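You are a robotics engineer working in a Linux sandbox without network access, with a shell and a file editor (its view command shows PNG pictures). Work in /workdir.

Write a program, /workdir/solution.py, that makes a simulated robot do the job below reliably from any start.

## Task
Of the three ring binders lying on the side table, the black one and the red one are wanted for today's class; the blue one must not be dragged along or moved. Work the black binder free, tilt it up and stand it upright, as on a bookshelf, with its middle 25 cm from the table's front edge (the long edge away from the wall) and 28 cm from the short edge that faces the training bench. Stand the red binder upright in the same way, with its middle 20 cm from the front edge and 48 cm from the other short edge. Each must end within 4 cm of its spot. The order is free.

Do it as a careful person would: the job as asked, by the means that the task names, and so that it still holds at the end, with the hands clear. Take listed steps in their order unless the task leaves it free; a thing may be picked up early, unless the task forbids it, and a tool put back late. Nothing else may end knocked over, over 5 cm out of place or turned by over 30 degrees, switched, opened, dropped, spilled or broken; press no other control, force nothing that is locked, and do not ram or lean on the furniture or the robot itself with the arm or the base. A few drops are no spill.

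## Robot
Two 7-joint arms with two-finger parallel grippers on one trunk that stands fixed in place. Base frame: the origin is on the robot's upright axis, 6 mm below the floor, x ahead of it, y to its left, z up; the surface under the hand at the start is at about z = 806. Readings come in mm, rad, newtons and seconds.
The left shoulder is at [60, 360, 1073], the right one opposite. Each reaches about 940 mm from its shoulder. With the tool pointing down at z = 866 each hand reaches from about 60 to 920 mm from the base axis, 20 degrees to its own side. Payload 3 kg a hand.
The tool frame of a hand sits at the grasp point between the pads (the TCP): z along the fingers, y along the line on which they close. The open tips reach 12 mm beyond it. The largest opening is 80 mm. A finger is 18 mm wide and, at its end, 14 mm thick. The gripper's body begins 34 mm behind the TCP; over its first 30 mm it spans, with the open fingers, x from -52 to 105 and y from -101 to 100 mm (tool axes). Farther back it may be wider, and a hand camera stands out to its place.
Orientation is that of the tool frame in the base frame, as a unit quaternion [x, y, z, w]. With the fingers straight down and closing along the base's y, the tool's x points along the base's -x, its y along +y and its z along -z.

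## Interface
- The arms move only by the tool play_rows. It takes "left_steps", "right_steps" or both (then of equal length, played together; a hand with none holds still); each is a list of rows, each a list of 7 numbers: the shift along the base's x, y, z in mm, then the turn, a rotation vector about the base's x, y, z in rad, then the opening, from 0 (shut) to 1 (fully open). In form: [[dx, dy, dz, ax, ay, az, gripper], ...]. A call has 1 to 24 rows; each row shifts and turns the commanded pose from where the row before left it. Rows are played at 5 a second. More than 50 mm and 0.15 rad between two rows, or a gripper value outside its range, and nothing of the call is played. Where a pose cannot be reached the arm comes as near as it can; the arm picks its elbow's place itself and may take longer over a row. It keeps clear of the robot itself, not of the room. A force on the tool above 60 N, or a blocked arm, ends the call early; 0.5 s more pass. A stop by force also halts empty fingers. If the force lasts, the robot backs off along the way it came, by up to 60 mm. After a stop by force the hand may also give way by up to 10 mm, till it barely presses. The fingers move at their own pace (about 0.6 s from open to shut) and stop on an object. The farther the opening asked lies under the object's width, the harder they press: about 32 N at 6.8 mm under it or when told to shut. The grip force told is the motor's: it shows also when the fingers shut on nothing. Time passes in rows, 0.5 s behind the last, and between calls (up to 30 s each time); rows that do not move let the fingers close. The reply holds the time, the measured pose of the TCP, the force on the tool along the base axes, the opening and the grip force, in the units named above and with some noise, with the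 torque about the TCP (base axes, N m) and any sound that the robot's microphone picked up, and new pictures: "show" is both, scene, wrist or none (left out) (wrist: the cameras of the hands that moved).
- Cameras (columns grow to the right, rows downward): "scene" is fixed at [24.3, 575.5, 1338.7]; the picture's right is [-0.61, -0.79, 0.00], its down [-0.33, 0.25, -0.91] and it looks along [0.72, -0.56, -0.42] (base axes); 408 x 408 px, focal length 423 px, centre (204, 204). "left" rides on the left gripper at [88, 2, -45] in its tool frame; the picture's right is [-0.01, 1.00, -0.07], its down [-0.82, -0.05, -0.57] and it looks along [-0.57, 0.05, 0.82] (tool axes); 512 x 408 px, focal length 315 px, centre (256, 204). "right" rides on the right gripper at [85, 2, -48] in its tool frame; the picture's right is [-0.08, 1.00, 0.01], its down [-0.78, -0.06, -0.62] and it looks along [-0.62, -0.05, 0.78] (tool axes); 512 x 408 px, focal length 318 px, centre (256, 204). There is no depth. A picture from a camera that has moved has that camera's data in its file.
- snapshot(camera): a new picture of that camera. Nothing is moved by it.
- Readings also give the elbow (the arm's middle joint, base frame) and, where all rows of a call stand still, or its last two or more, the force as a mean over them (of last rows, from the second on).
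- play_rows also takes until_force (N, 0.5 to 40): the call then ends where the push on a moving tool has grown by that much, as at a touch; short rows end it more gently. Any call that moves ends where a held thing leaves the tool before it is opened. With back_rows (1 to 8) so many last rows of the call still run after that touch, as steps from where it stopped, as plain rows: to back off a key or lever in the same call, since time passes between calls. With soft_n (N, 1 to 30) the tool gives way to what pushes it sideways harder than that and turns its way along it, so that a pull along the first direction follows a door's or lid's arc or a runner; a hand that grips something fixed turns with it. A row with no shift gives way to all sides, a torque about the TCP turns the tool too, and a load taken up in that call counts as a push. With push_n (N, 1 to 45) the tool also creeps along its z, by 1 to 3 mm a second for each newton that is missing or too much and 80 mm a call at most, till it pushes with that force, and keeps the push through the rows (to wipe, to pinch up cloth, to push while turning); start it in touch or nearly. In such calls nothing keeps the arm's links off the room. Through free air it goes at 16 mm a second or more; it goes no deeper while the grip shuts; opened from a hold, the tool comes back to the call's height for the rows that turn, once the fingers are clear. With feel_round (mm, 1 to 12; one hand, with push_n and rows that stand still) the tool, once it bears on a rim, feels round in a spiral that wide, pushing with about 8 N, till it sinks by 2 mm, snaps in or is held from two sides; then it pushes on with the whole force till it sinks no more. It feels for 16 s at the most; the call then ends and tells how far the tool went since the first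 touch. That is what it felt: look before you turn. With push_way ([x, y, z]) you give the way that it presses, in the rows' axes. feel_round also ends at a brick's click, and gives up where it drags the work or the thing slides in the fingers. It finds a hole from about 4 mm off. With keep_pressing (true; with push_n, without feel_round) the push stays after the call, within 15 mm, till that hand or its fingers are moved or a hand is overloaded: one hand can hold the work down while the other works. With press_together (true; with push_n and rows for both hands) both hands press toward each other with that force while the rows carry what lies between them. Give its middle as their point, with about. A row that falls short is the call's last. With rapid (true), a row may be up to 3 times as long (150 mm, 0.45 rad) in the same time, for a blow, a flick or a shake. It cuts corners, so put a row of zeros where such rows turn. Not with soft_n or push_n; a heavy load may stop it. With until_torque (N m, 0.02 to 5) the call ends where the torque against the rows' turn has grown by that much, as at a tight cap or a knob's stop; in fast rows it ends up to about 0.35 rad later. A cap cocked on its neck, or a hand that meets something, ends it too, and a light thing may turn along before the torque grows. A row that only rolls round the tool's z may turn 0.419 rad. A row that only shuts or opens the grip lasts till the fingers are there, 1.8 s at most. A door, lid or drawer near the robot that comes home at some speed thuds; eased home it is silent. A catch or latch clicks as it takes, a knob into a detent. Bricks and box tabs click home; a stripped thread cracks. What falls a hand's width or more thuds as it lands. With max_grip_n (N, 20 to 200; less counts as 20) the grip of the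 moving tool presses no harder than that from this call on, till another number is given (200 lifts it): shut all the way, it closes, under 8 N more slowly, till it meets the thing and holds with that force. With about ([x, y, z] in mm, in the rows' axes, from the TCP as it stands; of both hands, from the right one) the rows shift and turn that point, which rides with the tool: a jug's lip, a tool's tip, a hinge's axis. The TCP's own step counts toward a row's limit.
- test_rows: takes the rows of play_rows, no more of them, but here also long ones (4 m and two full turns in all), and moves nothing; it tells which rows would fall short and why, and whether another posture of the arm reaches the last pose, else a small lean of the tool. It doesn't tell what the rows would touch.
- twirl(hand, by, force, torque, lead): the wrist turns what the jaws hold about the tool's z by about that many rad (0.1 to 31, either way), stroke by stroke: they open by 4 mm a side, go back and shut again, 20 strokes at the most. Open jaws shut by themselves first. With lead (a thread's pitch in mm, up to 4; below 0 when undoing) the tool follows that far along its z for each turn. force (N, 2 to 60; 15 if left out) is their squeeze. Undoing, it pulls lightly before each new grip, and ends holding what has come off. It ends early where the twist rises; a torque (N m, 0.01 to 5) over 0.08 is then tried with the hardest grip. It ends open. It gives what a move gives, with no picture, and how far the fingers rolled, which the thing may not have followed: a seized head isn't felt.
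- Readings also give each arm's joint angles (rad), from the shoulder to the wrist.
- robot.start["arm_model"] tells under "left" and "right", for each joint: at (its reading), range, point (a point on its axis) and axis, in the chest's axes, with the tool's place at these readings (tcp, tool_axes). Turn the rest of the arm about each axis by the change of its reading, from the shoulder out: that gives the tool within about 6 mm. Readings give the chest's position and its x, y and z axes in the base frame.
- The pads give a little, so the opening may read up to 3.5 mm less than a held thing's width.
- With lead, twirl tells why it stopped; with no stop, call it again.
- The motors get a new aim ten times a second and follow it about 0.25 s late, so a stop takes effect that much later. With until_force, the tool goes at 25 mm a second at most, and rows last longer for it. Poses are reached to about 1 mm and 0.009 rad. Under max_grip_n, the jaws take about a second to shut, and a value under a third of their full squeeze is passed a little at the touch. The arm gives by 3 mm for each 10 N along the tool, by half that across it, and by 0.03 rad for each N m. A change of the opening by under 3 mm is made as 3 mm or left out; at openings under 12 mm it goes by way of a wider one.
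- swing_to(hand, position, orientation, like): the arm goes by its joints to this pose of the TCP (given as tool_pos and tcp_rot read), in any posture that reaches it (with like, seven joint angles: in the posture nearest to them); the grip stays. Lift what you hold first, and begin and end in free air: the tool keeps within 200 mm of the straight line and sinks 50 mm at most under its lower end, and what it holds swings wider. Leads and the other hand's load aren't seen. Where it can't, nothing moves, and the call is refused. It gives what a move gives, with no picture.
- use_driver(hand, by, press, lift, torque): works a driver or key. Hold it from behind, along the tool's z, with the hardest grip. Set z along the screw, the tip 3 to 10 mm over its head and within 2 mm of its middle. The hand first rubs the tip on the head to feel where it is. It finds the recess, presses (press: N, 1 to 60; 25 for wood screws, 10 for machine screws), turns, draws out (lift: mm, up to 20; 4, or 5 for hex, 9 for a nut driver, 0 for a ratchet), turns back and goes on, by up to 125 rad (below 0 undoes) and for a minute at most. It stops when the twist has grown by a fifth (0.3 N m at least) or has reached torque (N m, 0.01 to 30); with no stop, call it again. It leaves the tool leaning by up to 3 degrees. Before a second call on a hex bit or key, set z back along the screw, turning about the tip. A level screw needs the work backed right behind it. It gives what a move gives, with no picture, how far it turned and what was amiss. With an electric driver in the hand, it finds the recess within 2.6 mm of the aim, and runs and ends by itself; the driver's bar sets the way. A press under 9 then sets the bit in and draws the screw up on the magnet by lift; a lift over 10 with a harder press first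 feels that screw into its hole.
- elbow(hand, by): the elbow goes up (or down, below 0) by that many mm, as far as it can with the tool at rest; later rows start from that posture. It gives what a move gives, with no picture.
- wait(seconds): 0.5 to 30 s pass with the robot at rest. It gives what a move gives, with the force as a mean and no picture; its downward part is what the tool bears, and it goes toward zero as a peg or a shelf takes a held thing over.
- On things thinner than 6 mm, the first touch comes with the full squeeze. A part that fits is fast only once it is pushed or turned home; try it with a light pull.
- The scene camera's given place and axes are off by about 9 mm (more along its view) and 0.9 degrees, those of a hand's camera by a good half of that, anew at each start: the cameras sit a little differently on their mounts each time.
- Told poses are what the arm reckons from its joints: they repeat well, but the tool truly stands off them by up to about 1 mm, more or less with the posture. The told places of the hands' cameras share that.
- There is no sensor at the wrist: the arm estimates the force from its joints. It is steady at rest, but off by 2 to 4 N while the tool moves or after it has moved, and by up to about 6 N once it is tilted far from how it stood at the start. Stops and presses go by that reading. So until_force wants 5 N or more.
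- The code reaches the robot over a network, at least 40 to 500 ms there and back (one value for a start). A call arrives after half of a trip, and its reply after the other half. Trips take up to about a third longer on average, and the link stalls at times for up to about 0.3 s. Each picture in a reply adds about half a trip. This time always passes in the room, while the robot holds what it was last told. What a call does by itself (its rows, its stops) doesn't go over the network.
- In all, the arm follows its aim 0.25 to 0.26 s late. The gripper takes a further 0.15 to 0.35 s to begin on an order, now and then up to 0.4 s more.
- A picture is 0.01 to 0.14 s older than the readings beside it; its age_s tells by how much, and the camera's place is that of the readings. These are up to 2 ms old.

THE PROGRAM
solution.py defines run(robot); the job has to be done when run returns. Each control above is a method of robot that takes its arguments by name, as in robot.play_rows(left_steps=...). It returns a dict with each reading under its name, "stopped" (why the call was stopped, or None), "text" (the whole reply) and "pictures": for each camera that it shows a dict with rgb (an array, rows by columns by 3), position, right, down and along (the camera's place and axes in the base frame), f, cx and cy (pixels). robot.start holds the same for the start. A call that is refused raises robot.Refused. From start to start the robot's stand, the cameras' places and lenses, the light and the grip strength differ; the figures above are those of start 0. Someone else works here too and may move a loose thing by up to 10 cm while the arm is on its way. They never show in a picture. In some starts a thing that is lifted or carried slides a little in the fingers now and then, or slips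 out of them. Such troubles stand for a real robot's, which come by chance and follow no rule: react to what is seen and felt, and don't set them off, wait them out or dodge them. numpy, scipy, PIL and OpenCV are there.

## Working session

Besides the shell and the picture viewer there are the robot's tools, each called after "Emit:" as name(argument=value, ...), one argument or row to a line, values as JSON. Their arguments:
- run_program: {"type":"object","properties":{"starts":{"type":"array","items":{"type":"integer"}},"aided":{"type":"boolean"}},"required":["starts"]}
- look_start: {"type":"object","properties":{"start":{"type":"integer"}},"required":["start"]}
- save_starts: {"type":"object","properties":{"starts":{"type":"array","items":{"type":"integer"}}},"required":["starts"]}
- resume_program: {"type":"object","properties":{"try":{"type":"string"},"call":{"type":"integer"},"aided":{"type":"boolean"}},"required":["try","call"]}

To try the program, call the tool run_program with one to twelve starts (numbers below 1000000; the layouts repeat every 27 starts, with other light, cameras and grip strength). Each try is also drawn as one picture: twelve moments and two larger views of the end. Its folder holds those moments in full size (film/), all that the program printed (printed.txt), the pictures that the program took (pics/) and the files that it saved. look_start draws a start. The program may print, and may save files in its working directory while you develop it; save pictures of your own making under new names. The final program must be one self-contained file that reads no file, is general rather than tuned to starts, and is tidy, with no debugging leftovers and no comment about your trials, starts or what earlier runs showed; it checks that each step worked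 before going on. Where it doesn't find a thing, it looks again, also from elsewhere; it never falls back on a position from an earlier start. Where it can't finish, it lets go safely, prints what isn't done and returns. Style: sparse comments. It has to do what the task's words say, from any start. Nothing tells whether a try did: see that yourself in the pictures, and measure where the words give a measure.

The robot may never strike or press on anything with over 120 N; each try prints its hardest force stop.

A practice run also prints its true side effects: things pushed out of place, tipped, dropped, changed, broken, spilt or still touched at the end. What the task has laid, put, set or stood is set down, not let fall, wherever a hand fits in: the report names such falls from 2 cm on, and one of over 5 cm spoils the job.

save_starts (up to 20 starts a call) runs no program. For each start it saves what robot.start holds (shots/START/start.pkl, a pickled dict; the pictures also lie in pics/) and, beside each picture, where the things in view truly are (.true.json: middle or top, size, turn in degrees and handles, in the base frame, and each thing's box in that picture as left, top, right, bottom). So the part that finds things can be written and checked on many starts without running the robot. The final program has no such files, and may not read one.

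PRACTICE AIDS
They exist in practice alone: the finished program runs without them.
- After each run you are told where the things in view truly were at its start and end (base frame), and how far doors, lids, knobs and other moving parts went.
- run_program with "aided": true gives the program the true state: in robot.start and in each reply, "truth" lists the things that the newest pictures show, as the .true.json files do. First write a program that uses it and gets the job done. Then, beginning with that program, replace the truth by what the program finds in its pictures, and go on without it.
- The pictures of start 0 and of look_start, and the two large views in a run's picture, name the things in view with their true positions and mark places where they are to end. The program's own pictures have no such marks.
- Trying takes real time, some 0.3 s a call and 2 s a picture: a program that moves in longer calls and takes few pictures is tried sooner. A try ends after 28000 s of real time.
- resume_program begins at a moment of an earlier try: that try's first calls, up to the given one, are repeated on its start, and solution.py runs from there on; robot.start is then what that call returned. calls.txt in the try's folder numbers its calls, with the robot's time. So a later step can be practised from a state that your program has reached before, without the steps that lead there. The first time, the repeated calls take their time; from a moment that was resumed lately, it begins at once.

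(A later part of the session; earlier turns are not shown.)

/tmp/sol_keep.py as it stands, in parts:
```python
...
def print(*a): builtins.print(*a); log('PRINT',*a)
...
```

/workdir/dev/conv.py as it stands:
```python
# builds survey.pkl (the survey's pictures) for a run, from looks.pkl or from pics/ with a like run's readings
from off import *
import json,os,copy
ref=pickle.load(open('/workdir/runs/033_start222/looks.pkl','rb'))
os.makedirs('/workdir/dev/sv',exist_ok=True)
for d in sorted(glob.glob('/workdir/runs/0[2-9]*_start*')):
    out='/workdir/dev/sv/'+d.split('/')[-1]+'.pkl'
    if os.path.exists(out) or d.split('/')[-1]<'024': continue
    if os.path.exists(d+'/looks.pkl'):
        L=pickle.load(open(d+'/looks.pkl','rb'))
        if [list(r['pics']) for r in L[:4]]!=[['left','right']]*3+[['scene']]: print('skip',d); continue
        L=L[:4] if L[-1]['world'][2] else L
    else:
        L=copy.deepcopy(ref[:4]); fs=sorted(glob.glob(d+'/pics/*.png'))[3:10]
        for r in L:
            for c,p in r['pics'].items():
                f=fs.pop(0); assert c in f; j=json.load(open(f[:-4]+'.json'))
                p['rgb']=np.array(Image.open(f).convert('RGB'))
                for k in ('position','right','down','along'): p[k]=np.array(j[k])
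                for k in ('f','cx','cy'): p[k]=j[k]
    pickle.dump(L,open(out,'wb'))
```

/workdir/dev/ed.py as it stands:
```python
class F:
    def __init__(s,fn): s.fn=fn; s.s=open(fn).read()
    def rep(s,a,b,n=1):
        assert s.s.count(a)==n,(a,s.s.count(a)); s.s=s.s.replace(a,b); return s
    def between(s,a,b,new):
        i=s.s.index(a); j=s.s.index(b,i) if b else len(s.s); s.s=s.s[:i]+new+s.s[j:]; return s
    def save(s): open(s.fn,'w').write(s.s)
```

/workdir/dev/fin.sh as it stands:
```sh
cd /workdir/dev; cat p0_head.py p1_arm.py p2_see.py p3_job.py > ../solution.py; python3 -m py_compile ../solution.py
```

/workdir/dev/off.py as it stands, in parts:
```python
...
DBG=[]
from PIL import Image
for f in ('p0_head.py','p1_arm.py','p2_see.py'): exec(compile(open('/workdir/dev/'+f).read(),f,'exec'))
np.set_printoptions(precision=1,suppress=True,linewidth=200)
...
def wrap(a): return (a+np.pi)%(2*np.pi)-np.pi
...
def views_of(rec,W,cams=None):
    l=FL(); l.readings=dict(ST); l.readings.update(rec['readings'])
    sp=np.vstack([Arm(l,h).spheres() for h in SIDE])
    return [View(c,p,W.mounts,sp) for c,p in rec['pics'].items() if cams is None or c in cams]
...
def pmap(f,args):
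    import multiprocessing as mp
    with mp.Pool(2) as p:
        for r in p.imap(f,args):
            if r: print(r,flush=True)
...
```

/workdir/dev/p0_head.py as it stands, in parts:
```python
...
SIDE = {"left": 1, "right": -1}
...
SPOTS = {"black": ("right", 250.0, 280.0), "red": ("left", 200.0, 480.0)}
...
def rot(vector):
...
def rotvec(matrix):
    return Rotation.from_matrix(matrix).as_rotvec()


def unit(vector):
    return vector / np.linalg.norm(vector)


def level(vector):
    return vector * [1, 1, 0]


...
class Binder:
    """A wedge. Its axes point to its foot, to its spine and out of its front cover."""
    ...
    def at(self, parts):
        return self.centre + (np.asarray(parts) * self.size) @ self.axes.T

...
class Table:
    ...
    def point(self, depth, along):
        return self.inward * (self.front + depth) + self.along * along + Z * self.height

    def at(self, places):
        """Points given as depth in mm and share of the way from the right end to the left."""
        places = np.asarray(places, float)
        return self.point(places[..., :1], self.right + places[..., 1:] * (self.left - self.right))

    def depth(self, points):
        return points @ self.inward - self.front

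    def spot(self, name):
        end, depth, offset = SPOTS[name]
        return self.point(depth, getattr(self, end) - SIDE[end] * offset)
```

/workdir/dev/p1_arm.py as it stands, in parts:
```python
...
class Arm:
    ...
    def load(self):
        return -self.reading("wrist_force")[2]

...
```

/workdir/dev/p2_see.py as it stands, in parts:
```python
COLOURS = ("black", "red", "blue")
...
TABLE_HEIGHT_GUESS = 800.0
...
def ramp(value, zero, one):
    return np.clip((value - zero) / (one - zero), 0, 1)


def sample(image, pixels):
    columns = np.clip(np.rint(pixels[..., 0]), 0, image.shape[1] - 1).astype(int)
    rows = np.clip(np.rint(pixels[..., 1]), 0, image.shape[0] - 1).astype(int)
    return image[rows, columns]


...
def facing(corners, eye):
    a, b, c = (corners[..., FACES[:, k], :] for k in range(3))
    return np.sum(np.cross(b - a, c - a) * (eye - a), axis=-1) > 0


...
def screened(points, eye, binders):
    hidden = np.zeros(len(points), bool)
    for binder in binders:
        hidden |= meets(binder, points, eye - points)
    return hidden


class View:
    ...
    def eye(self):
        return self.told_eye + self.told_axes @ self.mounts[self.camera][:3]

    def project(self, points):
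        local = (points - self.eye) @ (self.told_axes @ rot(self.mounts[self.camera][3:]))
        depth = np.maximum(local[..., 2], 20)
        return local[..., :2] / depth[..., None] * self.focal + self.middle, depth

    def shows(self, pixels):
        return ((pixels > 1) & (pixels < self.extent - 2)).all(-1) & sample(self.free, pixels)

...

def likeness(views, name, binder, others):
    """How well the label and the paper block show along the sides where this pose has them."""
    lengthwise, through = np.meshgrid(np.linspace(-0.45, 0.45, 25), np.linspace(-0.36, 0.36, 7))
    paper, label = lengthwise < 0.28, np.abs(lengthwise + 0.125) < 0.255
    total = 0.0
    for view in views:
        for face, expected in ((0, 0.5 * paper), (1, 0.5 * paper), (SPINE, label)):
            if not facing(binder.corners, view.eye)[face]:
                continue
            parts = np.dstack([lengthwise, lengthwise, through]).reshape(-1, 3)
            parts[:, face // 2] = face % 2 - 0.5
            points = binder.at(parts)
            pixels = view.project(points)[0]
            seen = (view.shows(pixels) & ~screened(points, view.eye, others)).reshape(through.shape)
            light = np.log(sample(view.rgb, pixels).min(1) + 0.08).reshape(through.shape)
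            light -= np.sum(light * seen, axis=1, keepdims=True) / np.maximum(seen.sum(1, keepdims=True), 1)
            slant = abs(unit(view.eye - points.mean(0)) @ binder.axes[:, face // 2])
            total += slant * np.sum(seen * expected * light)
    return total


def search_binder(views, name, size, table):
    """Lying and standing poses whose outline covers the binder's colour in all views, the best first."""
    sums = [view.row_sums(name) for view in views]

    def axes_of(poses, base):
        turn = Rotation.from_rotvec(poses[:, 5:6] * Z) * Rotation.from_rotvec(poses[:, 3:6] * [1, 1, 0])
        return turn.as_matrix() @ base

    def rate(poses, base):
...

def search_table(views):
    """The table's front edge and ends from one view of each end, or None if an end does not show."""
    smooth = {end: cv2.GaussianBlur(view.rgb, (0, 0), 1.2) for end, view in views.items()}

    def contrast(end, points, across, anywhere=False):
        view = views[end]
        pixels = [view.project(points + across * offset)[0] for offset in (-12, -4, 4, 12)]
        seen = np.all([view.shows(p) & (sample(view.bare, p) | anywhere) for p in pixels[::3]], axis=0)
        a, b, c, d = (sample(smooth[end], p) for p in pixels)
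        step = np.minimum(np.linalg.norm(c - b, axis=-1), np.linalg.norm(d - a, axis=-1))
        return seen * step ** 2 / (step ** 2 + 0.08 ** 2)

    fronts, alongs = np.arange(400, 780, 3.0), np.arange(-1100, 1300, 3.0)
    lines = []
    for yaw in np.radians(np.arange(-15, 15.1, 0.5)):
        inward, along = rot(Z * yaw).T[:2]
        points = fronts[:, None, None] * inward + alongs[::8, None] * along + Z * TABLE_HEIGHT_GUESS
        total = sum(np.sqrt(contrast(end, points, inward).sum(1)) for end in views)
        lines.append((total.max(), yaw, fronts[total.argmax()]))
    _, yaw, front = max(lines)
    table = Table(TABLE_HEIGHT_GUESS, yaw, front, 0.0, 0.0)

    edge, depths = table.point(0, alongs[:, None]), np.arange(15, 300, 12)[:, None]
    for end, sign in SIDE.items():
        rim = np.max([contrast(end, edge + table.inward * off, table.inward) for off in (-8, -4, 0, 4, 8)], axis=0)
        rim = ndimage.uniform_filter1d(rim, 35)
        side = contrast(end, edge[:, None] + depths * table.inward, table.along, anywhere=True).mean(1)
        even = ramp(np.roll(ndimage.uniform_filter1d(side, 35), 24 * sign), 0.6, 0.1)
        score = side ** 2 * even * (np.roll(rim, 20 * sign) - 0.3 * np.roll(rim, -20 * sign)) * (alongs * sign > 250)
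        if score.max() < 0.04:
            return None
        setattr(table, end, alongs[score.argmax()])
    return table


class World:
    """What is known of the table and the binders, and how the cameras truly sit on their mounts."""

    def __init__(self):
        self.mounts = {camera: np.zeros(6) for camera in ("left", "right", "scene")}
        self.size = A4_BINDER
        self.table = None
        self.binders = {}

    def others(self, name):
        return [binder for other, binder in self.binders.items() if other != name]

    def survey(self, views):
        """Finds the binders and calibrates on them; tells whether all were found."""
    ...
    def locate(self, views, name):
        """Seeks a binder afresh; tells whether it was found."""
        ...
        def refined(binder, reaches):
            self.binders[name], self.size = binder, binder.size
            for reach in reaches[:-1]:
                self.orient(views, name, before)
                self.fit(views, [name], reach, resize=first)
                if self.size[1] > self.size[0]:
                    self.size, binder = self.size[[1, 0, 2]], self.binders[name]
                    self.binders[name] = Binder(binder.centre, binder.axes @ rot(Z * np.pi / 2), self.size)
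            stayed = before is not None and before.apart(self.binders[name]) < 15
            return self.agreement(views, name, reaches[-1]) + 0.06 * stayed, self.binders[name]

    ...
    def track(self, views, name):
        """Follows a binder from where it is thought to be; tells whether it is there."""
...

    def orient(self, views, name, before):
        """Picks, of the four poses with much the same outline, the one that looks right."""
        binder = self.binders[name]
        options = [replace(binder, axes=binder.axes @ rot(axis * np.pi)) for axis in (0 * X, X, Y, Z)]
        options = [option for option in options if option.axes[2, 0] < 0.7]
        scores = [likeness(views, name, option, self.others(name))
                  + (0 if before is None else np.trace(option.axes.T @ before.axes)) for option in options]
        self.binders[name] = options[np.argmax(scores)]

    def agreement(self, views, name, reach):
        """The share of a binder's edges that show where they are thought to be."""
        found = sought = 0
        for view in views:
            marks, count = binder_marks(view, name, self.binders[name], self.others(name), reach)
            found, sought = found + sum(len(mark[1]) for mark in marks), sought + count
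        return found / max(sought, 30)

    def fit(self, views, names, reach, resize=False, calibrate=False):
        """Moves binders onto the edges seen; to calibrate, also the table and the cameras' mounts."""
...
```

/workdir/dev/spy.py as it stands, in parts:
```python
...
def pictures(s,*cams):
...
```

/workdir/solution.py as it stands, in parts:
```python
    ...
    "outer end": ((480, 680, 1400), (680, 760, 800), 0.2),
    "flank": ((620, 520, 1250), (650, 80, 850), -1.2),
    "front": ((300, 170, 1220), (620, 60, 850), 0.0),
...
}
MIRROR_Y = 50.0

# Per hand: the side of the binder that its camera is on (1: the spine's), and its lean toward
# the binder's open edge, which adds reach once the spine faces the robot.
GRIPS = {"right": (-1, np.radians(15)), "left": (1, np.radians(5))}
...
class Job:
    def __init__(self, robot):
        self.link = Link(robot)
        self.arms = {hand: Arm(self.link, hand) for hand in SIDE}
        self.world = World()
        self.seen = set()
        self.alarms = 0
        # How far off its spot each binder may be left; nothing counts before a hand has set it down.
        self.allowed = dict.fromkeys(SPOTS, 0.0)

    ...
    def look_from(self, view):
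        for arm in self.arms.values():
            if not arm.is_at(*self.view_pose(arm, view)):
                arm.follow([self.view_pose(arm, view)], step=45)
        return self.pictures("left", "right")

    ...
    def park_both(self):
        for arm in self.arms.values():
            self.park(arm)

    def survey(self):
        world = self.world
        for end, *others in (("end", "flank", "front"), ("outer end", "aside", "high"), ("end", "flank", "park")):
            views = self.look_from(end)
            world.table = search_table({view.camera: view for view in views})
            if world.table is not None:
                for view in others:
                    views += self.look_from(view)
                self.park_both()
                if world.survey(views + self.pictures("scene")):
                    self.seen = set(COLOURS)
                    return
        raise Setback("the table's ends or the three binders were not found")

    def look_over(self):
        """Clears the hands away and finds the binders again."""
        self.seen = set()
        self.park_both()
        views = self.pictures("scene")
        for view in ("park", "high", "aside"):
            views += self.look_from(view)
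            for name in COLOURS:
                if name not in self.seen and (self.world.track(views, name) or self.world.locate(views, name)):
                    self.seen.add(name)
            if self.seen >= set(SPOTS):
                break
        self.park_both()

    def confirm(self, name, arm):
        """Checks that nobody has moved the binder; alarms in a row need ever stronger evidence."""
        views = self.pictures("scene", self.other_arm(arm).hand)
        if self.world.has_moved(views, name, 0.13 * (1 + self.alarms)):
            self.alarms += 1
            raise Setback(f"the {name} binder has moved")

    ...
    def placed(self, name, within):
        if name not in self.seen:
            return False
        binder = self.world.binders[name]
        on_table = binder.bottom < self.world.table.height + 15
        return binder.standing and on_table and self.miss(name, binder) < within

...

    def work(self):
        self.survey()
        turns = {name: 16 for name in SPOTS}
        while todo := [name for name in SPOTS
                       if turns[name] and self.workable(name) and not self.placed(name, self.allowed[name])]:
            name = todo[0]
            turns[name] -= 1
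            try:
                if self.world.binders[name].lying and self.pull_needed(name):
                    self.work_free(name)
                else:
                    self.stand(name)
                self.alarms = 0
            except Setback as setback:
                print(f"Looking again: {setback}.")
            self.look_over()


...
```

View /tmp/f.png

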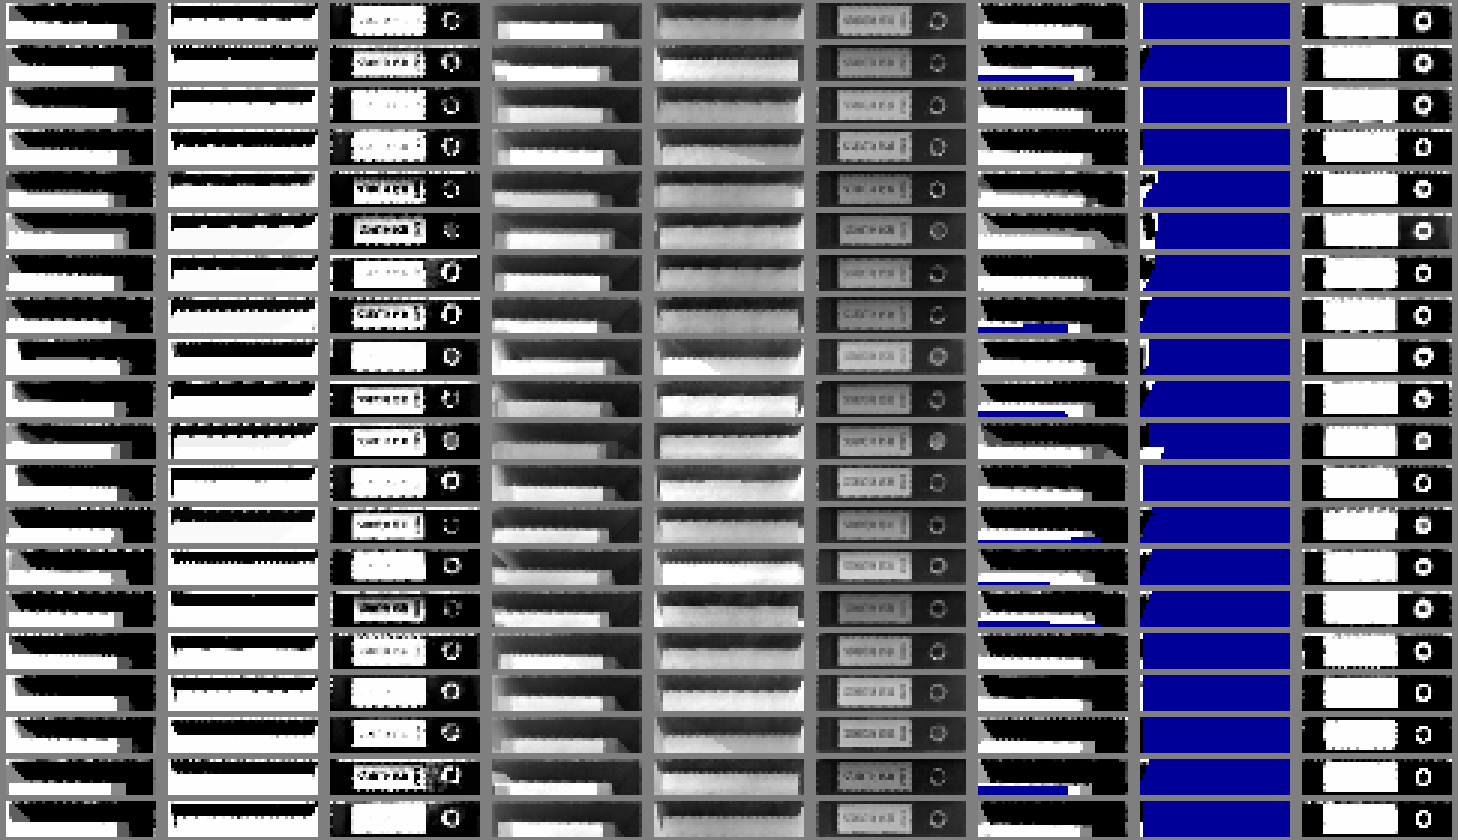

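Emit:
run_program(
  starts=[865433,222,233,240,241,242,243,244,245,246,247,248],
)

```text
start 865433: the program ran to its end; ended at 38 s after 29 calls; force stops 0; side effects: none; picture: runs/034_start865433/film.png
truly, at the start (base frame, mm): ring binder middle [673.0, 74.0, 910.0], turned 93.0 degrees; side table top top [942.0, 186.0, 803.0], turned -177.0 degrees; ring binder middle [667.0, 185.0, 835.0], turned 93.0 degrees; ring binder middle [681.0, -105.0, 835.0], turned 93.0 degrees
truly, at the end (base frame, mm): ring binder middle [673.0, 74.0, 910.0], turned 93.0 degrees; side table top top [942.0, 186.0, 803.0], turned -177.0 degrees; ring binder middle [667.0, 185.0, 835.0], turned 93.0 degrees; ring binder middle [681.0, -105.0, 835.0], turned 93.0 degrees

start 222: the program ran to its end; ended at 50 s after 29 calls; force stops 0; side effects: none; picture: runs/034_start222/film.png
truly, at the start (base frame, mm): ring binder middle [668.0, 179.0, 907.0], turned 96.0 degrees; ring binder middle [628.0, 226.0, 834.0], turned 96.0 degrees; ring binder middle [663.0, -83.0, 834.0], turned 96.0 degrees
truly, at the end (base frame, mm): ring binder middle [668.0, 179.0, 907.0], turned 96.0 degrees; ring binder middle [628.0, 226.0, 834.0], turned 96.0 degrees; ring binder middle [663.0, -83.0, 834.0], turned 96.0 degrees

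start 233: the program ran to its end; ended at 43 s after 29 calls; force stops 0; side effects: none; picture: runs/034_start233/film.png
truly, at the start (base frame, mm): ring binder middle [659.0, -36.0, 907.0], turned 85.0 degrees; side table top top [951.0, 32.0, 793.0], turned 174.0 degrees; ring binder middle [678.0, 69.0, 827.0], turned 84.0 degrees; ring binder middle [684.0, -230.0, 827.0], turned 84.0 degrees
truly, at the end (base frame, mm): ring binder middle [659.0, -36.0, 907.0], turned 85.0 degrees; side table top top [951.0, 32.0, 793.0], turned 174.0 degrees; ring binder middle [678.0, 69.0, 827.0], turned 84.0 degrees; ring binder middle [684.0, -230.0, 827.0], turned 84.0 degrees

start 240: the program ran to its end; ended at 48 s after 29 calls; force stops 0; side effects: none; picture: runs/034_start240/film.png
truly, at the start (base frame, mm): ring binder middle [655.0, 20.0, 919.0], turned 86.0 degrees; side table top top [946.0, 98.0, 806.0], turned 176.0 degrees; ring binder middle [672.0, 127.0, 840.0], turned 86.0 degrees; ring binder middle [689.0, -174.0, 840.0], turned 86.0 degrees
truly, at the end (base frame, mm): ring binder middle [655.0, 20.0, 919.0], turned 86.0 degrees; side table top top [946.0, 98.0, 806.0], turned 176.0 degrees; ring binder middle [672.0, 127.0, 840.0], turned 86.0 degrees; ring binder middle [689.0, -174.0, 840.0], turned 86.0 degrees

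start 241: the program ran to its end; ended at 39 s after 29 calls; force stops 0; side effects: none; picture: runs/034_start241/film.png
truly, at the start (base frame, mm): ring binder middle [668.0, 8.0, 906.0], turned 93.0 degrees; side table top top [935.0, 200.0, 797.0], turned -177.0 degrees; ring binder middle [656.0, 192.0, 830.0], turned 93.0 degrees; ring binder middle [673.0, -95.0, 830.0], turned 93.0 degrees
truly, at the end (base frame, mm): ring binder middle [668.0, 8.0, 906.0], turned 93.0 degrees; side table top top [935.0, 200.0, 797.0], turned -177.0 degrees; ring binder middle [656.0, 192.0, 830.0], turned 93.0 degrees; ring binder middle [673.0, -95.0, 830.0], turned 93.0 degrees

start 242: the program ran to its end; ended at 53 s after 29 calls; force stops 0; side effects: none; picture: runs/034_start242/film.png
truly, at the start (base frame, mm): ring binder middle [659.0, -64.0, 902.0], turned 85.0 degrees; side table top top [951.0, 86.0, 793.0], turned 175.0 degrees; ring binder middle [674.0, 121.0, 825.0], turned 85.0 degrees; ring binder middle [650.0, -169.0, 825.0], turned 85.0 degrees
truly, at the end (base frame, mm): ring binder middle [659.0, -64.0, 902.0], turned 85.0 degrees; side table top top [951.0, 86.0, 793.0], turned 175.0 degrees; ring binder middle [674.0, 121.0, 825.0], turned 85.0 degrees; ring binder middle [650.0, -169.0, 825.0], turned 85.0 degrees

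start 243: the program ran to its end; ended at 37 s after 29 calls; force stops 0; side effects: none; picture: runs/034_start243/film.png
truly, at the start (base frame, mm): ring binder middle [635.0, 61.0, 911.0], turned 94.0 degrees; side table top top [910.0, 129.0, 806.0], turned -176.0 degrees; ring binder middle [636.0, 111.0, 837.0], turned 94.0 degrees; ring binder middle [687.0, -159.0, 837.0], turned 94.0 degrees
truly, at the end (base frame, mm): ring binder middle [635.0, 61.0, 911.0], turned 94.0 degrees; side table top top [910.0, 129.0, 806.0], turned -176.0 degrees; ring binder middle [636.0, 111.0, 837.0], turned 94.0 degrees; ring binder middle [687.0, -159.0, 837.0], turned 94.0 degrees

start 244: the program ran to its end; ended at 41 s after 29 calls; force stops 0; side effects: none; picture: runs/034_start244/film.png
truly, at the start (base frame, mm): ring binder middle [694.0, 70.0, 906.0], turned 89.0 degrees; ring binder middle [669.0, 123.0, 834.0], turned 89.0 degrees; ring binder middle [690.0, -159.0, 834.0], turned 89.0 degrees
truly, at the end (base frame, mm): ring binder middle [694.0, 70.0, 906.0], turned 89.0 degrees; ring binder middle [669.0, 123.0, 834.0], turned 89.0 degrees; ring binder middle [690.0, -159.0, 834.0], turned 89.0 degrees

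start 245: the program ran to its end; ended at 38 s after 29 calls; force stops 0; side effects: none; picture: runs/034_start245/film.png
truly, at the start (base frame, mm): ring binder middle [672.0, 79.0, 910.0], turned 93.0 degrees; side table top top [942.0, 186.0, 803.0], turned -177.0 degrees; ring binder middle [667.0, 185.0, 835.0], turned 93.0 degrees; ring binder middle [681.0, -106.0, 835.0], turned 93.0 degrees
truly, at the end (base frame, mm): ring binder middle [672.0, 79.0, 910.0], turned 93.0 degrees; side table top top [942.0, 186.0, 803.0], turned -177.0 degrees; ring binder middle [667.0, 185.0, 835.0], turned 93.0 degrees; ring binder middle [681.0, -106.0, 835.0], turned 93.0 degrees

start 246: the program ran to its end; ended at 37 s after 29 calls; force stops 0; side effects: none; picture: runs/034_start246/film.png
truly, at the start (base frame, mm): ring binder middle [628.0, 112.0, 900.0], turned 94.0 degrees; side table top top [905.0, 230.0, 794.0], turned -176.0 degrees; ring binder middle [630.0, 219.0, 826.0], turned 94.0 degrees; ring binder middle [676.0, -58.0, 826.0], turned 94.0 degrees
truly, at the end (base frame, mm): ring binder middle [628.0, 112.0, 900.0], turned 94.0 degrees; side table top top [905.0, 230.0, 794.0], turned -176.0 degrees; ring binder middle [630.0, 219.0, 826.0], turned 94.0 degrees; ring binder middle [676.0, -58.0, 826.0], turned 94.0 degrees

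start 247: the program ran to its end; ended at 45 s after 29 calls; force stops 0; side effects: none; picture: runs/034_start247/film.png
truly, at the start (base frame, mm): ring binder middle [658.0, -132.0, 908.0], turned 85.0 degrees; side table top top [952.0, 19.0, 798.0], turned 175.0 degrees; ring binder middle [675.0, 54.0, 831.0], turned 85.0 degrees; ring binder middle [648.0, -235.0, 831.0], turned 84.0 degrees
truly, at the end (base frame, mm): ring binder middle [658.0, -132.0, 908.0], turned 85.0 degrees; side table top top [952.0, 19.0, 798.0], turned 175.0 degrees; ring binder middle [675.0, 54.0, 831.0], turned 85.0 degrees; ring binder middle [648.0, -235.0, 831.0], turned 84.0 degrees

start 248: the program ran to its end; ended at 45 s after 29 calls; force stops 0; side effects: none; picture: runs/034_start248/film.png
truly, at the start (base frame, mm): ring binder middle [691.0, -14.0, 902.0], turned 89.0 degrees; side table top top [979.0, 77.0, 793.0], turned 178.0 degrees; ring binder middle [705.0, 96.0, 825.0], turned 88.0 degrees; ring binder middle [721.0, -187.0, 825.0], turned 88.0 degrees
truly, at the end (base frame, mm): ring binder middle [691.0, -14.0, 902.0], turned 89.0 degrees; side table top top [979.0, 77.0, 793.0], turned 178.0 degrees; ring binder middle [705.0, 96.0, 825.0], turned 88.0 degrees; ring binder middle [721.0, -187.0, 825.0], turned 88.0 degrees
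```

```bash
cd /workdir/dev; cp p2_see.py bak/p2_v32.py; cp p3_job.py bak/p3_v32.py; python3 - <<'E'
from ed import F
F('p2_see.py').between("def likeness(","def search_binder(",'''def likeness(views, name, binder, others):
    """How well the paper block and the label show on the four sides where this pose has them."""
    lengthwise, through = np.array(list(product(np.linspace(-0.45, 0.45, 25), np.linspace(-0.33, 0.33, 6)))).T
    paper = np.where(through > 0, 1, 0.3)
    patterns = [paper * (lengthwise < 0.27)] * 2 + [paper, np.abs(lengthwise + 0.11) < 0.25]
    total = 0.0
    for view in views:
        for face in np.flatnonzero(facing(binder.corners, view.eye)[:4]):
            parts = np.c_[lengthwise, lengthwise, through]
            parts[:, face // 2] = face % 2 - 0.5
            points = binder.at(parts)
            pixels = view.project(points)[0]
            seen = view.shows(pixels) & ~screened(points, view.eye, others)
            if seen.sum() > 20:
                light = sample(view.rgb, pixels[seen]).min(1)
                low, high = np.percentile(light, [20, 85])
                slant = abs(unit(view.eye - points.mean(0)) @ binder.axes[:, face // 2])
                total -= slant * np.sum((ramp(light, low, max(high, low + 0.12)) - patterns[face][seen]) ** 2)
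    return total


''').between("def search_table(","class World:",'''def search_table(views):
    """The table's front edge and ends, or None. An end must show at one place in all views of its hand."""
    # Table and floor can be equally light, so hue is stressed.
    tinted = {view: cv2.GaussianBlur(3.5 * view.rgb - 2.5 * view.rgb.mean(2, keepdims=True), (0, 0), 1.2)
              for view in views}

    def contrast(view, points, across, anywhere=False):
        pixels = [view.project(points + across * offset)[0] for offset in (-12, -4, 4, 12)]
        seen = np.all([view.shows(p) & (sample(view.bare, p) | anywhere) for p in pixels[::3]], axis=0)
        a, b, c, d = (ndimage.uniform_filter1d(sample(tinted[view], p), 3, axis=-2) for p in pixels)
        step = np.minimum(np.linalg.norm(c - b, axis=-1), np.linalg.norm(d - a, axis=-1))
        return seen * step ** 2 / (step ** 2 + 0.08 ** 2)

    fronts, alongs = np.arange(400, 780, 3.0), np.arange(-1100, 1300, 3.0)
    lines = []
    for yaw in np.radians(np.arange(-15, 15.1, 0.5)):
        inward, along = rot(Z * yaw).T[:2]
        points = fronts[:, None, None] * inward + alongs[::8, None] * along + Z * TABLE_HEIGHT_GUESS
        total = sum(np.sqrt(contrast(view, points, inward).sum(1)) for view in views)
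        lines.append((total.max(), yaw, fronts[total.argmax()]))
    _, yaw, front = max(lines)
    table = Table(TABLE_HEIGHT_GUESS, yaw, front, 0.0, 0.0)

    def end_scores(view, sign):
        edge, depths = table.point(0, alongs[:, None]), np.arange(15, 300, 8)[:, None]
        rim = np.max([contrast(view, edge + table.inward * off, table.inward) for off in (-8, -4, 0, 4, 8)], axis=0)
        rim = ndimage.uniform_filter1d(rim, 35)
        side = contrast(view, edge[:, None] + depths * table.inward, table.along, anywhere=True).mean(1)
        even = ramp(np.roll(ndimage.uniform_filter1d(side, 35), 24 * sign), 0.7, 0.1)
        corner = np.maximum(np.roll(rim, 20 * sign) - 0.3 * np.roll(rim, -20 * sign), 0)
        return ndimage.gaussian_filter1d(side ** 2 * even * corner * (alongs * sign > 250), 1.5)

    for end, sign in SIDE.items():
        score = np.min([end_scores(view, sign) for view in views if view.camera == end], axis=0)
        place = alongs[score.argmax()]
        DBG.append((score.max(), score[np.abs(alongs - place) > 25].max()))
        if score.max() < 0.015 + 2 * score[np.abs(alongs - place) > 25].max():
            return None
        setattr(table, end, place)
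    return table


''').rep("""                self.orient(views, name, before)
                self.fit(views, [name], reach, resize=first)
                if self.size[1] > self.size[0]:
                    self.size, binder = self.size[[1, 0, 2]], self.binders[name]
                    self.binders[name] = Binder(binder.centre, binder.axes @ rot(Z * np.pi / 2), self.size)
""","""                self.orient(views, name, before)
                self.fit(views, [name], reach, resize=first)
""").between("    def orient(","    def agreement(",'''    def orient(self, views, name, before):
        """Picks, of the eight poses with much the same outline, the one that looks right."""
        binder = self.binders[name]
        turns = [rot(Z * quarters * np.pi / 2) @ rot(X * flip) for quarters in range(4) for flip in (0, np.pi)]
        options = [Binder(binder.centre, binder.axes @ turn, np.abs(binder.size @ turn)) for turn in turns]
        options = [option for option in options if max(option.axes[2, 0], abs(option.axes[2, 1])) < 0.72]
        scores = [likeness(views, name, option, self.others(name))
                  + (0 if before is None else 2 * np.trace(option.axes.T @ before.axes)) for option in options]
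        self.binders[name] = options[np.argmax(scores)]

''').save()
F('p3_job.py').rep('''    "flank": (''','''    "inner end": ((500, 480, 1420), (680, 640, 800), -0.2),
    "flank": (''').rep('''MIRROR_Y = 50.0
''','''MIRROR_Y = 50.0
SURVEYS = (("outer end", "end", "flank", "front"), ("inner end", "outer end", "aside", "high"),
           ("inner end", "end", "flank", "park"))
''').between("        for end, *others in (","            if world.table is not None:",'''        for first, second, *others in SURVEYS:
            views = self.look_from(first) + self.look_from(second)
            world.table = search_table(views)
''').between("    def look_over(","    def confirm(",'''    def look_over(self, afresh=False):
        """Clears the hands away and finds the binders again; afresh, by a new search in all views."""
        world, self.seen = self.world, set()
        self.park_both()
        views = self.pictures("scene")
        for view in ("park", "high", "aside"):
            views += self.look_from(view)
            if afresh and view != "aside":
                continue
            for name in COLOURS:
                if name not in self.seen and (not afresh and world.track(views, name) or world.locate(views, name)):
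                    self.seen.add(name)
            if self.seen >= set(SPOTS):
                break
        self.park_both()

''').between("    def work(self):","            try:\n                if self.world.binders[name].lying and",'''    def todo(self):
        return [name for name in SPOTS if self.turns[name] and not self.placed(name, self.allowed[name])]

    def next_binder(self):
        if self.todo() and not any(map(self.workable, self.todo())):
            self.look_over(afresh=True)
        return next(filter(self.workable, self.todo()), None)

    def work(self):
        self.survey()
        while name := self.next_binder():
            self.turns[name] -= 1
''').rep('''        self.alarms = 0
        # How''','''        self.alarms = 0
        self.turns = dict.fromkeys(SPOTS, 16)
        # How''').save()
E
cat > only.py <<'E'


def run(robot):
    job=Job(robot)
    for v in ("end","flank","front"): job.look_from(v)
    job.park_both(); job.pictures("scene")
    for v in ("park","outer end","aside","high","inner end"): job.look_from(v)
    pickle.dump(_looks,open('looks.pkl','wb'))
E
cat p0_head.py p1_arm.py p2_see.py p3_job.py spy.py only.py > ../solution.py; python3 -m py_compile ../solution.py
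cat > t5.py <<'E'
# table search on all sets with two end views, plain and with the floor made as light as the table
from off import *
import json,copy
G=json.load(open('goals.json'))
def truth(s):
    g=G[str(s%27)]; yaw=wrap(np.radians(g[3]-180)); R=rot(Z*yaw); c=np.array(g[:3]); return Table(c[2],yaw,c@R[:,0]-375,c@R[:,1]-750,c@R[:,1]+750)
def level_floor(rec,T,noise,rng):
    rec=copy.deepcopy(rec); W=World()
    for v in views_of(rec,W):
        p=rec['pics'][v.camera]; u,w=np.meshgrid(np.arange(512),np.arange(408))
        ray=np.dstack([(u-255.5)/v.focal,(w-203.5)/v.focal,np.ones(u.shape)])@v.told_axes.T
        P=v.eye+ray*((T.height-v.eye[2])/np.minimum(ray[...,2:],-1e-3)); d=T.depth(P); a=P@T.along
        m=np.minimum(d,np.minimum(a-T.right,T.left-a)); im=p['rgb'].astype(np.float32); L=im.mean(2)
        ok=v.bare; f=lambda k:cv2.GaussianBlur(L*k,(0,0),60)/(cv2.GaussianBlur(k.astype(np.float32),(0,0),60)+1e-9)
        gain=np.clip(f((m>5)&(m<40)&ok)/(f((m<-5)&(m>-40)&ok)+1e-3),.5,2.5)
        out=im*np.where(m<0,gain,1)[...,None]
        near=np.abs(m)<5; Lo=out.mean(2); k=(~near).astype(np.float32); fill=cv2.GaussianBlur(Lo*k,(0,0),2)/(cv2.GaussianBlur(k,(0,0),2)+1e-9)
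        out[near]*=(fill/(Lo+1e-3))[near][:,None]
        p['rgb']=np.clip(out+rng.normal(size=out.shape)*noise,0,255).astype(np.uint8)
    return rec
def f(d):
    L=pickle.load(open(d+'/looks.pkl','rb')); s=int(d.split('start')[-1]); T=truth(s); rng=np.random.default_rng(s)
    pairs=[(0,1)] if L[-1]['world'][2] else [(0,5)]+[(0,8),(5,8)]*(len(L)>8)
    o=[d.split('/')[-1]]; t0=None
    for (i,j),aug in [(p,0) for p in pairs]+[(pairs[0],1)]:
        R=[level_floor(L[k],t0,4,rng) if aug else L[k] for k in (i,j)]
        W=World(); DBG.clear(); t=search_table(views_of(R[0],W)+views_of(R[1],W)); t0=t0 or t
        e=t and np.linalg.norm(level(t.at([[0,0],[0,1]])-T.at([[0,0],[0,1]])),axis=1).max()
        o.append('| %s %s'%('NONE' if t is None else '%2.0f'%e+' BAD'*int(e>30),' '.join('%.0f/%.0f'%(100*a,100*b) for a,b in DBG)))
    return ' '.join(o)
if __name__=='__main__': pmap(f,[d for a in sys.argv[1:] for d in sorted(glob.glob(f'/workdir/runs/{a}_start*'))])
E
export OMP_NUM_THREADS=1 OPENBLAS_NUM_THREADS=1; time python3 t5.py 029 034
```

```text
029_start39 | 12 66/1 68/3 | 10 51/1 47/2
029_start40 |  9 68/3 67/4 |  9 54/7 49/6
029_start41 |  7 80/2 74/6 |  7 67/7 60/8
029_start43 | 11 67/4 57/5 |  8 38/8 32/9
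029_start44 | 13 52/4 68/7 | 13 35/7 36/8
029_start54 |  5 54/0 56/3 |  5 20/2 35/2
029_start57 | 15 59/3 69/1 | 17 41/4 8/2
029_start60 | 13 62/0 73/2 | 11 37/1 13/1
034_start222 |  7 73/0 78/2 | 15 34/1 14/2
034_start233 | 15 71/4 66/8 | 15 55/4 56/5
034_start240 | 11 42/1 61/7 | 11 36/3 45/10
034_start241 | 10 63/1 70/2 | 16 53/1 36/1
034_start242 |  9 76/1 67/3 |  9 52/1 50/4
034_start243 | 10 48/1 57/2 | 10 43/2 52/1
034_start244 | 12 70/0 64/2 | 12 56/1 39/3
034_start245 | 13 63/1 70/2 | 13 55/2 53/2
034_start246 | 10 66/3 79/1 | 10 52/3 20/2
034_start247 | 11 68/1 65/4 |  9 51/1 49/5
034_start248 | 22 64/1 56/2 | 22 49/3 48/2
034_start865433 |  9 53/1 66/3 |  9 50/2 49/3
real	0m30.892s
user	0m59.333s
sys	0m0.698s
```

```bash
cd /workdir/dev; python3 conv.py >/dev/null; cat > t6.py <<'E'
from t5 import *
def margins(W,V,n):
    b=W.binders[n]; turns=[rot(Z*q*np.pi/2)@rot(X*f) for q in range(4) for f in (0,np.pi)]
    s=np.array([likeness(V,n,Binder(b.centre,b.axes@t,np.abs(b.size@t)),W.others(n)) for t in turns]); return s[0]-s[1:].max()
def g(fn):
    L=pickle.load(open(fn,'rb')); s=int(fn.split('start')[-1][:-4]); T=truth(s); W=World(); t0=time.time()
    E=views_of(L[0],W)+(views_of(L[5],W) if len(L)>5 else []); V=E+sum([views_of(r,W) for r in L[1:4]],[])
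    W.table=search_table(E)
    if W.table is None: return (fn,'no table')
    if not W.survey(V): return (fn,'no binders')
    ang=[np.degrees(np.linalg.norm(rotvec(W.binders[n].axes@rot(-Z*T.yaw)))) for n in COLOURS]
    return (fn,[np.linalg.norm(level(W.table.spot(n)-T.spot(n))) for n in SPOTS],W.table.height-T.height,ang,[W.agreement(V,n,6) for n in COLOURS],[margins(W,V,n) for n in COLOURS],W.size,W.agreement(V[-1:],'black',6),time.time()-t0,[W.binders[n].centre for n in COLOURS])
if __name__=='__main__':
    import multiprocessing as mp
    with mp.Pool(2) as p: R=p.map(g,[f for a in sys.argv[1:] for f in sorted(glob.glob(f'sv/{a}*.pkl'))],1)
    pickle.dump(R,open('/tmp/t6.pkl','wb')); np.set_printoptions(precision=2)
    for r in R:
        if len(r)==2 or max(r[1])>15 or max(r[3])>10 or min(r[4])<.65 or min(r[5])<15 or r[7]<.5: print(r[0][3:-4],*[np.round(x,2) if not isinstance(x,str) else x for x in r[1:8]])
    R=[r for r in R if len(r)>2]
    for k,n in enumerate(('spot','dz','angle','agree','margin','size','scene','time'),1): print(n,*np.percentile([r[k] for r in R],[0,50,100],axis=0).round(2))
E
export OMP_NUM_THREADS=1 OPENBLAS_NUM_THREADS=1; time python3 t6.py 03
```

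```text
030_start210 [5.13 4.  ] 4.29 [4.72 2.31 2.27] [0.87 0.88 0.71] [61.9  27.72 10.19] [316.38 287.74  75.14] 0.81
030_start213 [3.95 5.82] 0.22 [1.2  2.35 2.37] [0.9  0.89 0.97] [72.18 54.06 12.39] [328.36 294.85  78.81] 0.84
030_start215 [5.14 6.79] 1.87 [4.96 2.41 2.37] [0.89 0.89 0.8 ] [60.85 28.61 13.97] [316.95 287.75  75.75] 0.97
030_start216 [5.16 3.15] 1.54 [2.01 2.35 2.33] [0.94 0.81 0.93] [60.89 50.47  7.48] [318.21 265.24  72.14] 0.95
030_start220 [5.06 2.56] 3.43 [4.8  2.33 2.31] [0.9  0.89 0.76] [58.57 31.5  10.86] [316.1  285.84  75.96] 0.95
031_start221 [1.1  5.63] -2.19 [1.02 2.32 2.34] [0.94 0.9  0.92] [44.98 28.71  1.48] [329.65 284.3   73.75] 1.0
031_start224 [1.67 3.99] -1.46 [2.1  2.19 2.17] [0.95 0.75 0.92] [59.94 41.34  5.56] [322.29 283.25  70.1 ] 0.93
031_start225 [2.19 4.42] 2.96 [2.13 2.47 2.53] [0.89 0.87 0.95] [70.33 58.36 13.77] [322.56 276.59  78.64] 0.85
031_start226 [5.44 2.15] 0.96 [2.01 2.11 2.1 ] [0.93 0.85 0.91] [76.62 50.91 12.47] [326.66 293.07  71.44] 0.84
031_start227 no table
031_start229 [3.93 2.78] 5.92 [4.99 2.29 2.26] [0.91 0.89 0.69] [60.66 29.64  7.44] [315.84 286.52  75.21] 0.89
031_start230 [1.6  3.15] -0.47 [0.99 2.29 2.25] [0.91 0.86 0.99] [42.69 35.22  5.1 ] [328.53 283.3   73.77] 0.94
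031_start231 no table
032_start233 [5.08 5.76] 1.38 [ 0.97  2.3  89.28] [0.91 0.86 0.6 ] [45.4  28.58 -1.76] [327.17 296.74  77.14] 0.9
032_start250007 [1.81 3.84] 1.36 [1.13 2.25 2.26] [0.88 0.75 0.96] [47.16 29.05  6.52] [328.92 283.45  73.97] 0.75
032_start318665 no table
032_start555555 [2.57 5.26] -0.0 [1.06 2.33 2.33] [0.94 0.83 0.95] [41.46 35.81  5.51] [327.98 274.4   73.08] 0.88
032_start612346 [2.31 2.19] 1.84 [4.94 2.31 2.39] [0.84 0.89 0.75] [66.34 31.73 14.63] [315.29 285.82  76.53] 0.71
032_start865433 no table
033_start233 [4.71 6.39] 2.42 [1.12 2.31 2.28] [0.9  0.85 0.9 ] [43.36 30.19  0.04] [327.84 296.83  78.33] 0.88
033_start865433 no table
034_start233 [3.69 5.9 ] 1.61 [1.09 2.31 2.27] [0.91 0.86 0.92] [43.81 29.56  2.51] [328.18 297.08  78.41] 0.88
034_start240 [4.12 4.6 ] -0.61 [1.45 2.4  2.43] [0.84 0.85 0.89] [66.14 65.23 23.48] [329.16 296.2   78.35] 0.47
034_start243 [2.11 4.47] 0.36 [2.07 2.37 2.39] [0.95 0.74 0.94] [57.77 57.87 10.38] [318.31 265.59  72.94] 0.95
034_start246 [2.41 4.01] 1.46 [1.07 2.3  2.26] [0.95 0.82 0.89] [43.66 53.02  5.92] [328.64 274.13  72.89] 1.0
034_start247 [3.42 3.82] 3.77 [4.85 2.31 2.38] [0.9  0.94 0.86] [71.97 32.17 11.97] [316.38 286.08  76.27] 0.99
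034_start248 [1.31 5.63] 0.28 [0.98 2.38 2.3 ] [0.93 0.88 0.93] [44.39 41.01  5.82] [328.7  282.55  74.47] 1.0
spot [1.1  1.47] [2.73 4.  ] [5.44 8.51]
dz -2.19 1.37 5.92
angle [0.97 2.08 2.05] [2.07 2.32 2.31] [ 4.99  2.5  89.28]
agree [0.84 0.74 0.6 ] [0.91 0.86 0.91] [0.96 0.94 0.99]
margin [41.46 23.46 -1.76] [59.84 37.87 15.73] [83.59 66.6  30.55]
size [303.16 265.24  70.1 ] [318.19 286.24  75.02] [330.2  298.41  78.81]
scene 0.47 0.89 1.0
time 9.69 11.06 14.93
real	4m31.028s
user	8m55.420s
sys	0m0.357s
```

Emit:
run_program(
  starts=[249,250,251,252,253,254,255,256,257,258,259,260],
)

```text
start 249: the program ran to its end; ended at 58 s after 33 calls; force stops 0; side effects: none; picture: runs/035_start249/film.png
truly, at the start (base frame, mm): ring binder middle [668.0, 180.0, 907.0], turned 96.0 degrees; ring binder middle [628.0, 226.0, 834.0], turned 96.0 degrees; ring binder middle [663.0, -83.0, 834.0], turned 96.0 degrees
truly, at the end (base frame, mm): ring binder middle [668.0, 180.0, 907.0], turned 96.0 degrees; ring binder middle [628.0, 226.0, 834.0], turned 96.0 degrees; ring binder middle [663.0, -83.0, 834.0], turned 96.0 degrees

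start 250: the program ran to its end; ended at 52 s after 33 calls; force stops 0; side effects: none; picture: runs/035_start250/film.png
truly, at the start (base frame, mm): ring binder middle [656.0, 12.0, 904.0], turned 97.0 degrees; side table top top [913.0, 218.0, 795.0], turned -173.0 degrees; ring binder middle [635.0, 195.0, 828.0], turned 97.0 degrees; ring binder middle [669.0, -92.0, 828.0], turned 97.0 degrees
truly, at the end (base frame, mm): ring binder middle [656.0, 12.0, 904.0], turned 97.0 degrees; side table top top [913.0, 218.0, 795.0], turned -173.0 degrees; ring binder middle [635.0, 195.0, 828.0], turned 97.0 degrees; ring binder middle [669.0, -92.0, 828.0], turned 97.0 degrees

start 251: the program ran to its end; ended at 57 s after 33 calls; force stops 0; side effects: none; picture: runs/035_start251/film.png
truly, at the start (base frame, mm): ring binder middle [670.0, 91.0, 894.0], turned 90.0 degrees; side table top top [951.0, 140.0, 791.0], turned -180.0 degrees; ring binder middle [675.0, 140.0, 822.0], turned 90.0 degrees; ring binder middle [717.0, -149.0, 822.0], turned 90.0 degrees
truly, at the end (base frame, mm): ring binder middle [670.0, 91.0, 894.0], turned 90.0 degrees; side table top top [951.0, 140.0, 791.0], turned -180.0 degrees; ring binder middle [675.0, 140.0, 822.0], turned 90.0 degrees; ring binder middle [717.0, -149.0, 822.0], turned 90.0 degrees

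start 252: the program ran to its end; ended at 46 s after 33 calls; force stops 0; side effects: none; picture: runs/035_start252/film.png
truly, at the start (base frame, mm): ring binder middle [645.0, 14.0, 915.0], turned 84.0 degrees; side table top top [932.0, 33.0, 802.0], turned 174.0 degrees; ring binder middle [657.0, 65.0, 836.0], turned 84.0 degrees; ring binder middle [664.0, -228.0, 836.0], turned 84.0 degrees
truly, at the end (base frame, mm): ring binder middle [645.0, 14.0, 915.0], turned 84.0 degrees; side table top top [932.0, 33.0, 802.0], turned 174.0 degrees; ring binder middle [657.0, 65.0, 836.0], turned 84.0 degrees; ring binder middle [664.0, -228.0, 836.0], turned 84.0 degrees

start 253: the program ran to its end; ended at 49 s after 33 calls; force stops 0; side effects: none; picture: runs/035_start253/film.png
truly, at the start (base frame, mm): ring binder middle [683.0, 30.0, 898.0], turned 85.0 degrees; side table top top [971.0, 49.0, 795.0], turned 175.0 degrees; ring binder middle [697.0, 84.0, 826.0], turned 85.0 degrees; ring binder middle [706.0, -216.0, 826.0], turned 85.0 degrees
truly, at the end (base frame, mm): ring binder middle [683.0, 30.0, 898.0], turned 85.0 degrees; side table top top [971.0, 49.0, 795.0], turned 175.0 degrees; ring binder middle [697.0, 84.0, 826.0], turned 85.0 degrees; ring binder middle [706.0, -216.0, 826.0], turned 85.0 degrees

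start 254: the program ran to its end; ended at 56 s after 33 calls; force stops 0; side effects: none; picture: runs/035_start254/film.png
truly, at the start (base frame, mm): ring binder middle [630.0, -20.0, 905.0], turned 93.0 degrees; side table top top [900.0, 173.0, 796.0], turned -177.0 degrees; ring binder middle [621.0, 169.0, 828.0], turned 93.0 degrees; ring binder middle [635.0, -121.0, 828.0], turned 93.0 degrees
truly, at the end (base frame, mm): ring binder middle [630.0, -20.0, 905.0], turned 93.0 degrees; side table top top [900.0, 173.0, 796.0], turned -177.0 degrees; ring binder middle [621.0, 169.0, 828.0], turned 93.0 degrees; ring binder middle [635.0, -121.0, 828.0], turned 93.0 degrees

start 255: the program ran to its end; ended at 43 s after 33 calls; force stops 0; side effects: none; picture: runs/035_start255/film.png
truly, at the start (base frame, mm): ring binder middle [650.0, -20.0, 912.0], turned 92.0 degrees; side table top top [922.0, 163.0, 802.0], turned -178.0 degrees; ring binder middle [643.0, 166.0, 835.0], turned 92.0 degrees; ring binder middle [653.0, -124.0, 835.0], turned 92.0 degrees
truly, at the end (base frame, mm): ring binder middle [650.0, -20.0, 912.0], turned 92.0 degrees; side table top top [922.0, 163.0, 802.0], turned -178.0 degrees; ring binder middle [643.0, 166.0, 835.0], turned 92.0 degrees; ring binder middle [653.0, -124.0, 835.0], turned 92.0 degrees

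start 256: the program ran to its end; ended at 43 s after 33 calls; force stops 0; side effects: none; picture: runs/035_start256/film.png
truly, at the start (base frame, mm): ring binder middle [618.0, -129.0, 919.0], turned 84.0 degrees; side table top top [914.0, 14.0, 809.0], turned 174.0 degrees; ring binder middle [638.0, 57.0, 842.0], turned 84.0 degrees; ring binder middle [607.0, -233.0, 842.0], turned 84.0 degrees
truly, at the end (base frame, mm): ring binder middle [618.0, -129.0, 919.0], turned 84.0 degrees; side table top top [914.0, 14.0, 809.0], turned 174.0 degrees; ring binder middle [638.0, 57.0, 842.0], turned 84.0 degrees; ring binder middle [607.0, -233.0, 842.0], turned 84.0 degrees

start 257: the program ran to its end; ended at 43 s after 33 calls; force stops 0; side effects: none; picture: runs/035_start257/film.png
truly, at the start (base frame, mm): ring binder middle [637.0, 28.0, 914.0], turned 86.0 degrees; side table top top [928.0, 104.0, 807.0], turned 176.0 degrees; ring binder middle [654.0, 138.0, 839.0], turned 86.0 degrees; ring binder middle [659.0, -148.0, 839.0], turned 86.0 degrees
truly, at the end (base frame, mm): ring binder middle [637.0, 28.0, 914.0], turned 86.0 degrees; side table top top [928.0, 104.0, 807.0], turned 176.0 degrees; ring binder middle [654.0, 138.0, 839.0], turned 86.0 degrees; ring binder middle [659.0, -148.0, 839.0], turned 86.0 degrees

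start 258: the program ran to its end; ended at 47 s after 33 calls; force stops 0; side effects: none; picture: runs/035_start258/film.png
truly, at the start (base frame, mm): ring binder middle [646.0, -10.0, 919.0], turned 93.0 degrees; side table top top [916.0, 179.0, 810.0], turned -177.0 degrees; ring binder middle [637.0, 175.0, 843.0], turned 93.0 degrees; ring binder middle [651.0, -113.0, 843.0], turned 93.0 degrees
truly, at the end (base frame, mm): ring binder middle [646.0, -10.0, 919.0], turned 93.0 degrees; side table top top [916.0, 179.0, 810.0], turned -177.0 degrees; ring binder middle [637.0, 175.0, 843.0], turned 93.0 degrees; ring binder middle [651.0, -113.0, 843.0], turned 93.0 degrees

start 259: the program ran to its end; ended at 48 s after 33 calls; force stops 0; side effects: none; picture: runs/035_start259/film.png
truly, at the start (base frame, mm): ring binder middle [668.0, 81.0, 904.0], turned 86.0 degrees; side table top top [951.0, 111.0, 800.0], turned 176.0 degrees; ring binder middle [675.0, 131.0, 832.0], turned 86.0 degrees; ring binder middle [697.0, -162.0, 832.0], turned 86.0 degrees
truly, at the end (base frame, mm): ring binder middle [668.0, 81.0, 904.0], turned 86.0 degrees; side table top top [951.0, 111.0, 800.0], turned 176.0 degrees; ring binder middle [675.0, 131.0, 832.0], turned 86.0 degrees; ring binder middle [697.0, -162.0, 832.0], turned 86.0 degrees

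start 260: the program ran to its end; ended at 57 s after 33 calls; force stops 0; side effects: none; picture: runs/035_start260/film.png
truly, at the start (base frame, mm): ring binder middle [658.0, -36.0, 907.0], turned 84.0 degrees; side table top top [951.0, 32.0, 793.0], turned 174.0 degrees; ring binder middle [679.0, 71.0, 827.0], turned 84.0 degrees; ring binder middle [684.0, -230.0, 827.0], turned 84.0 degrees
truly, at the end (base frame, mm): ring binder middle [658.0, -36.0, 907.0], turned 84.0 degrees; side table top top [951.0, 32.0, 793.0], turned 174.0 degrees; ring binder middle [679.0, 71.0, 827.0], turned 84.0 degrees; ring binder middle [684.0, -230.0, 827.0], turned 84.0 degrees
```

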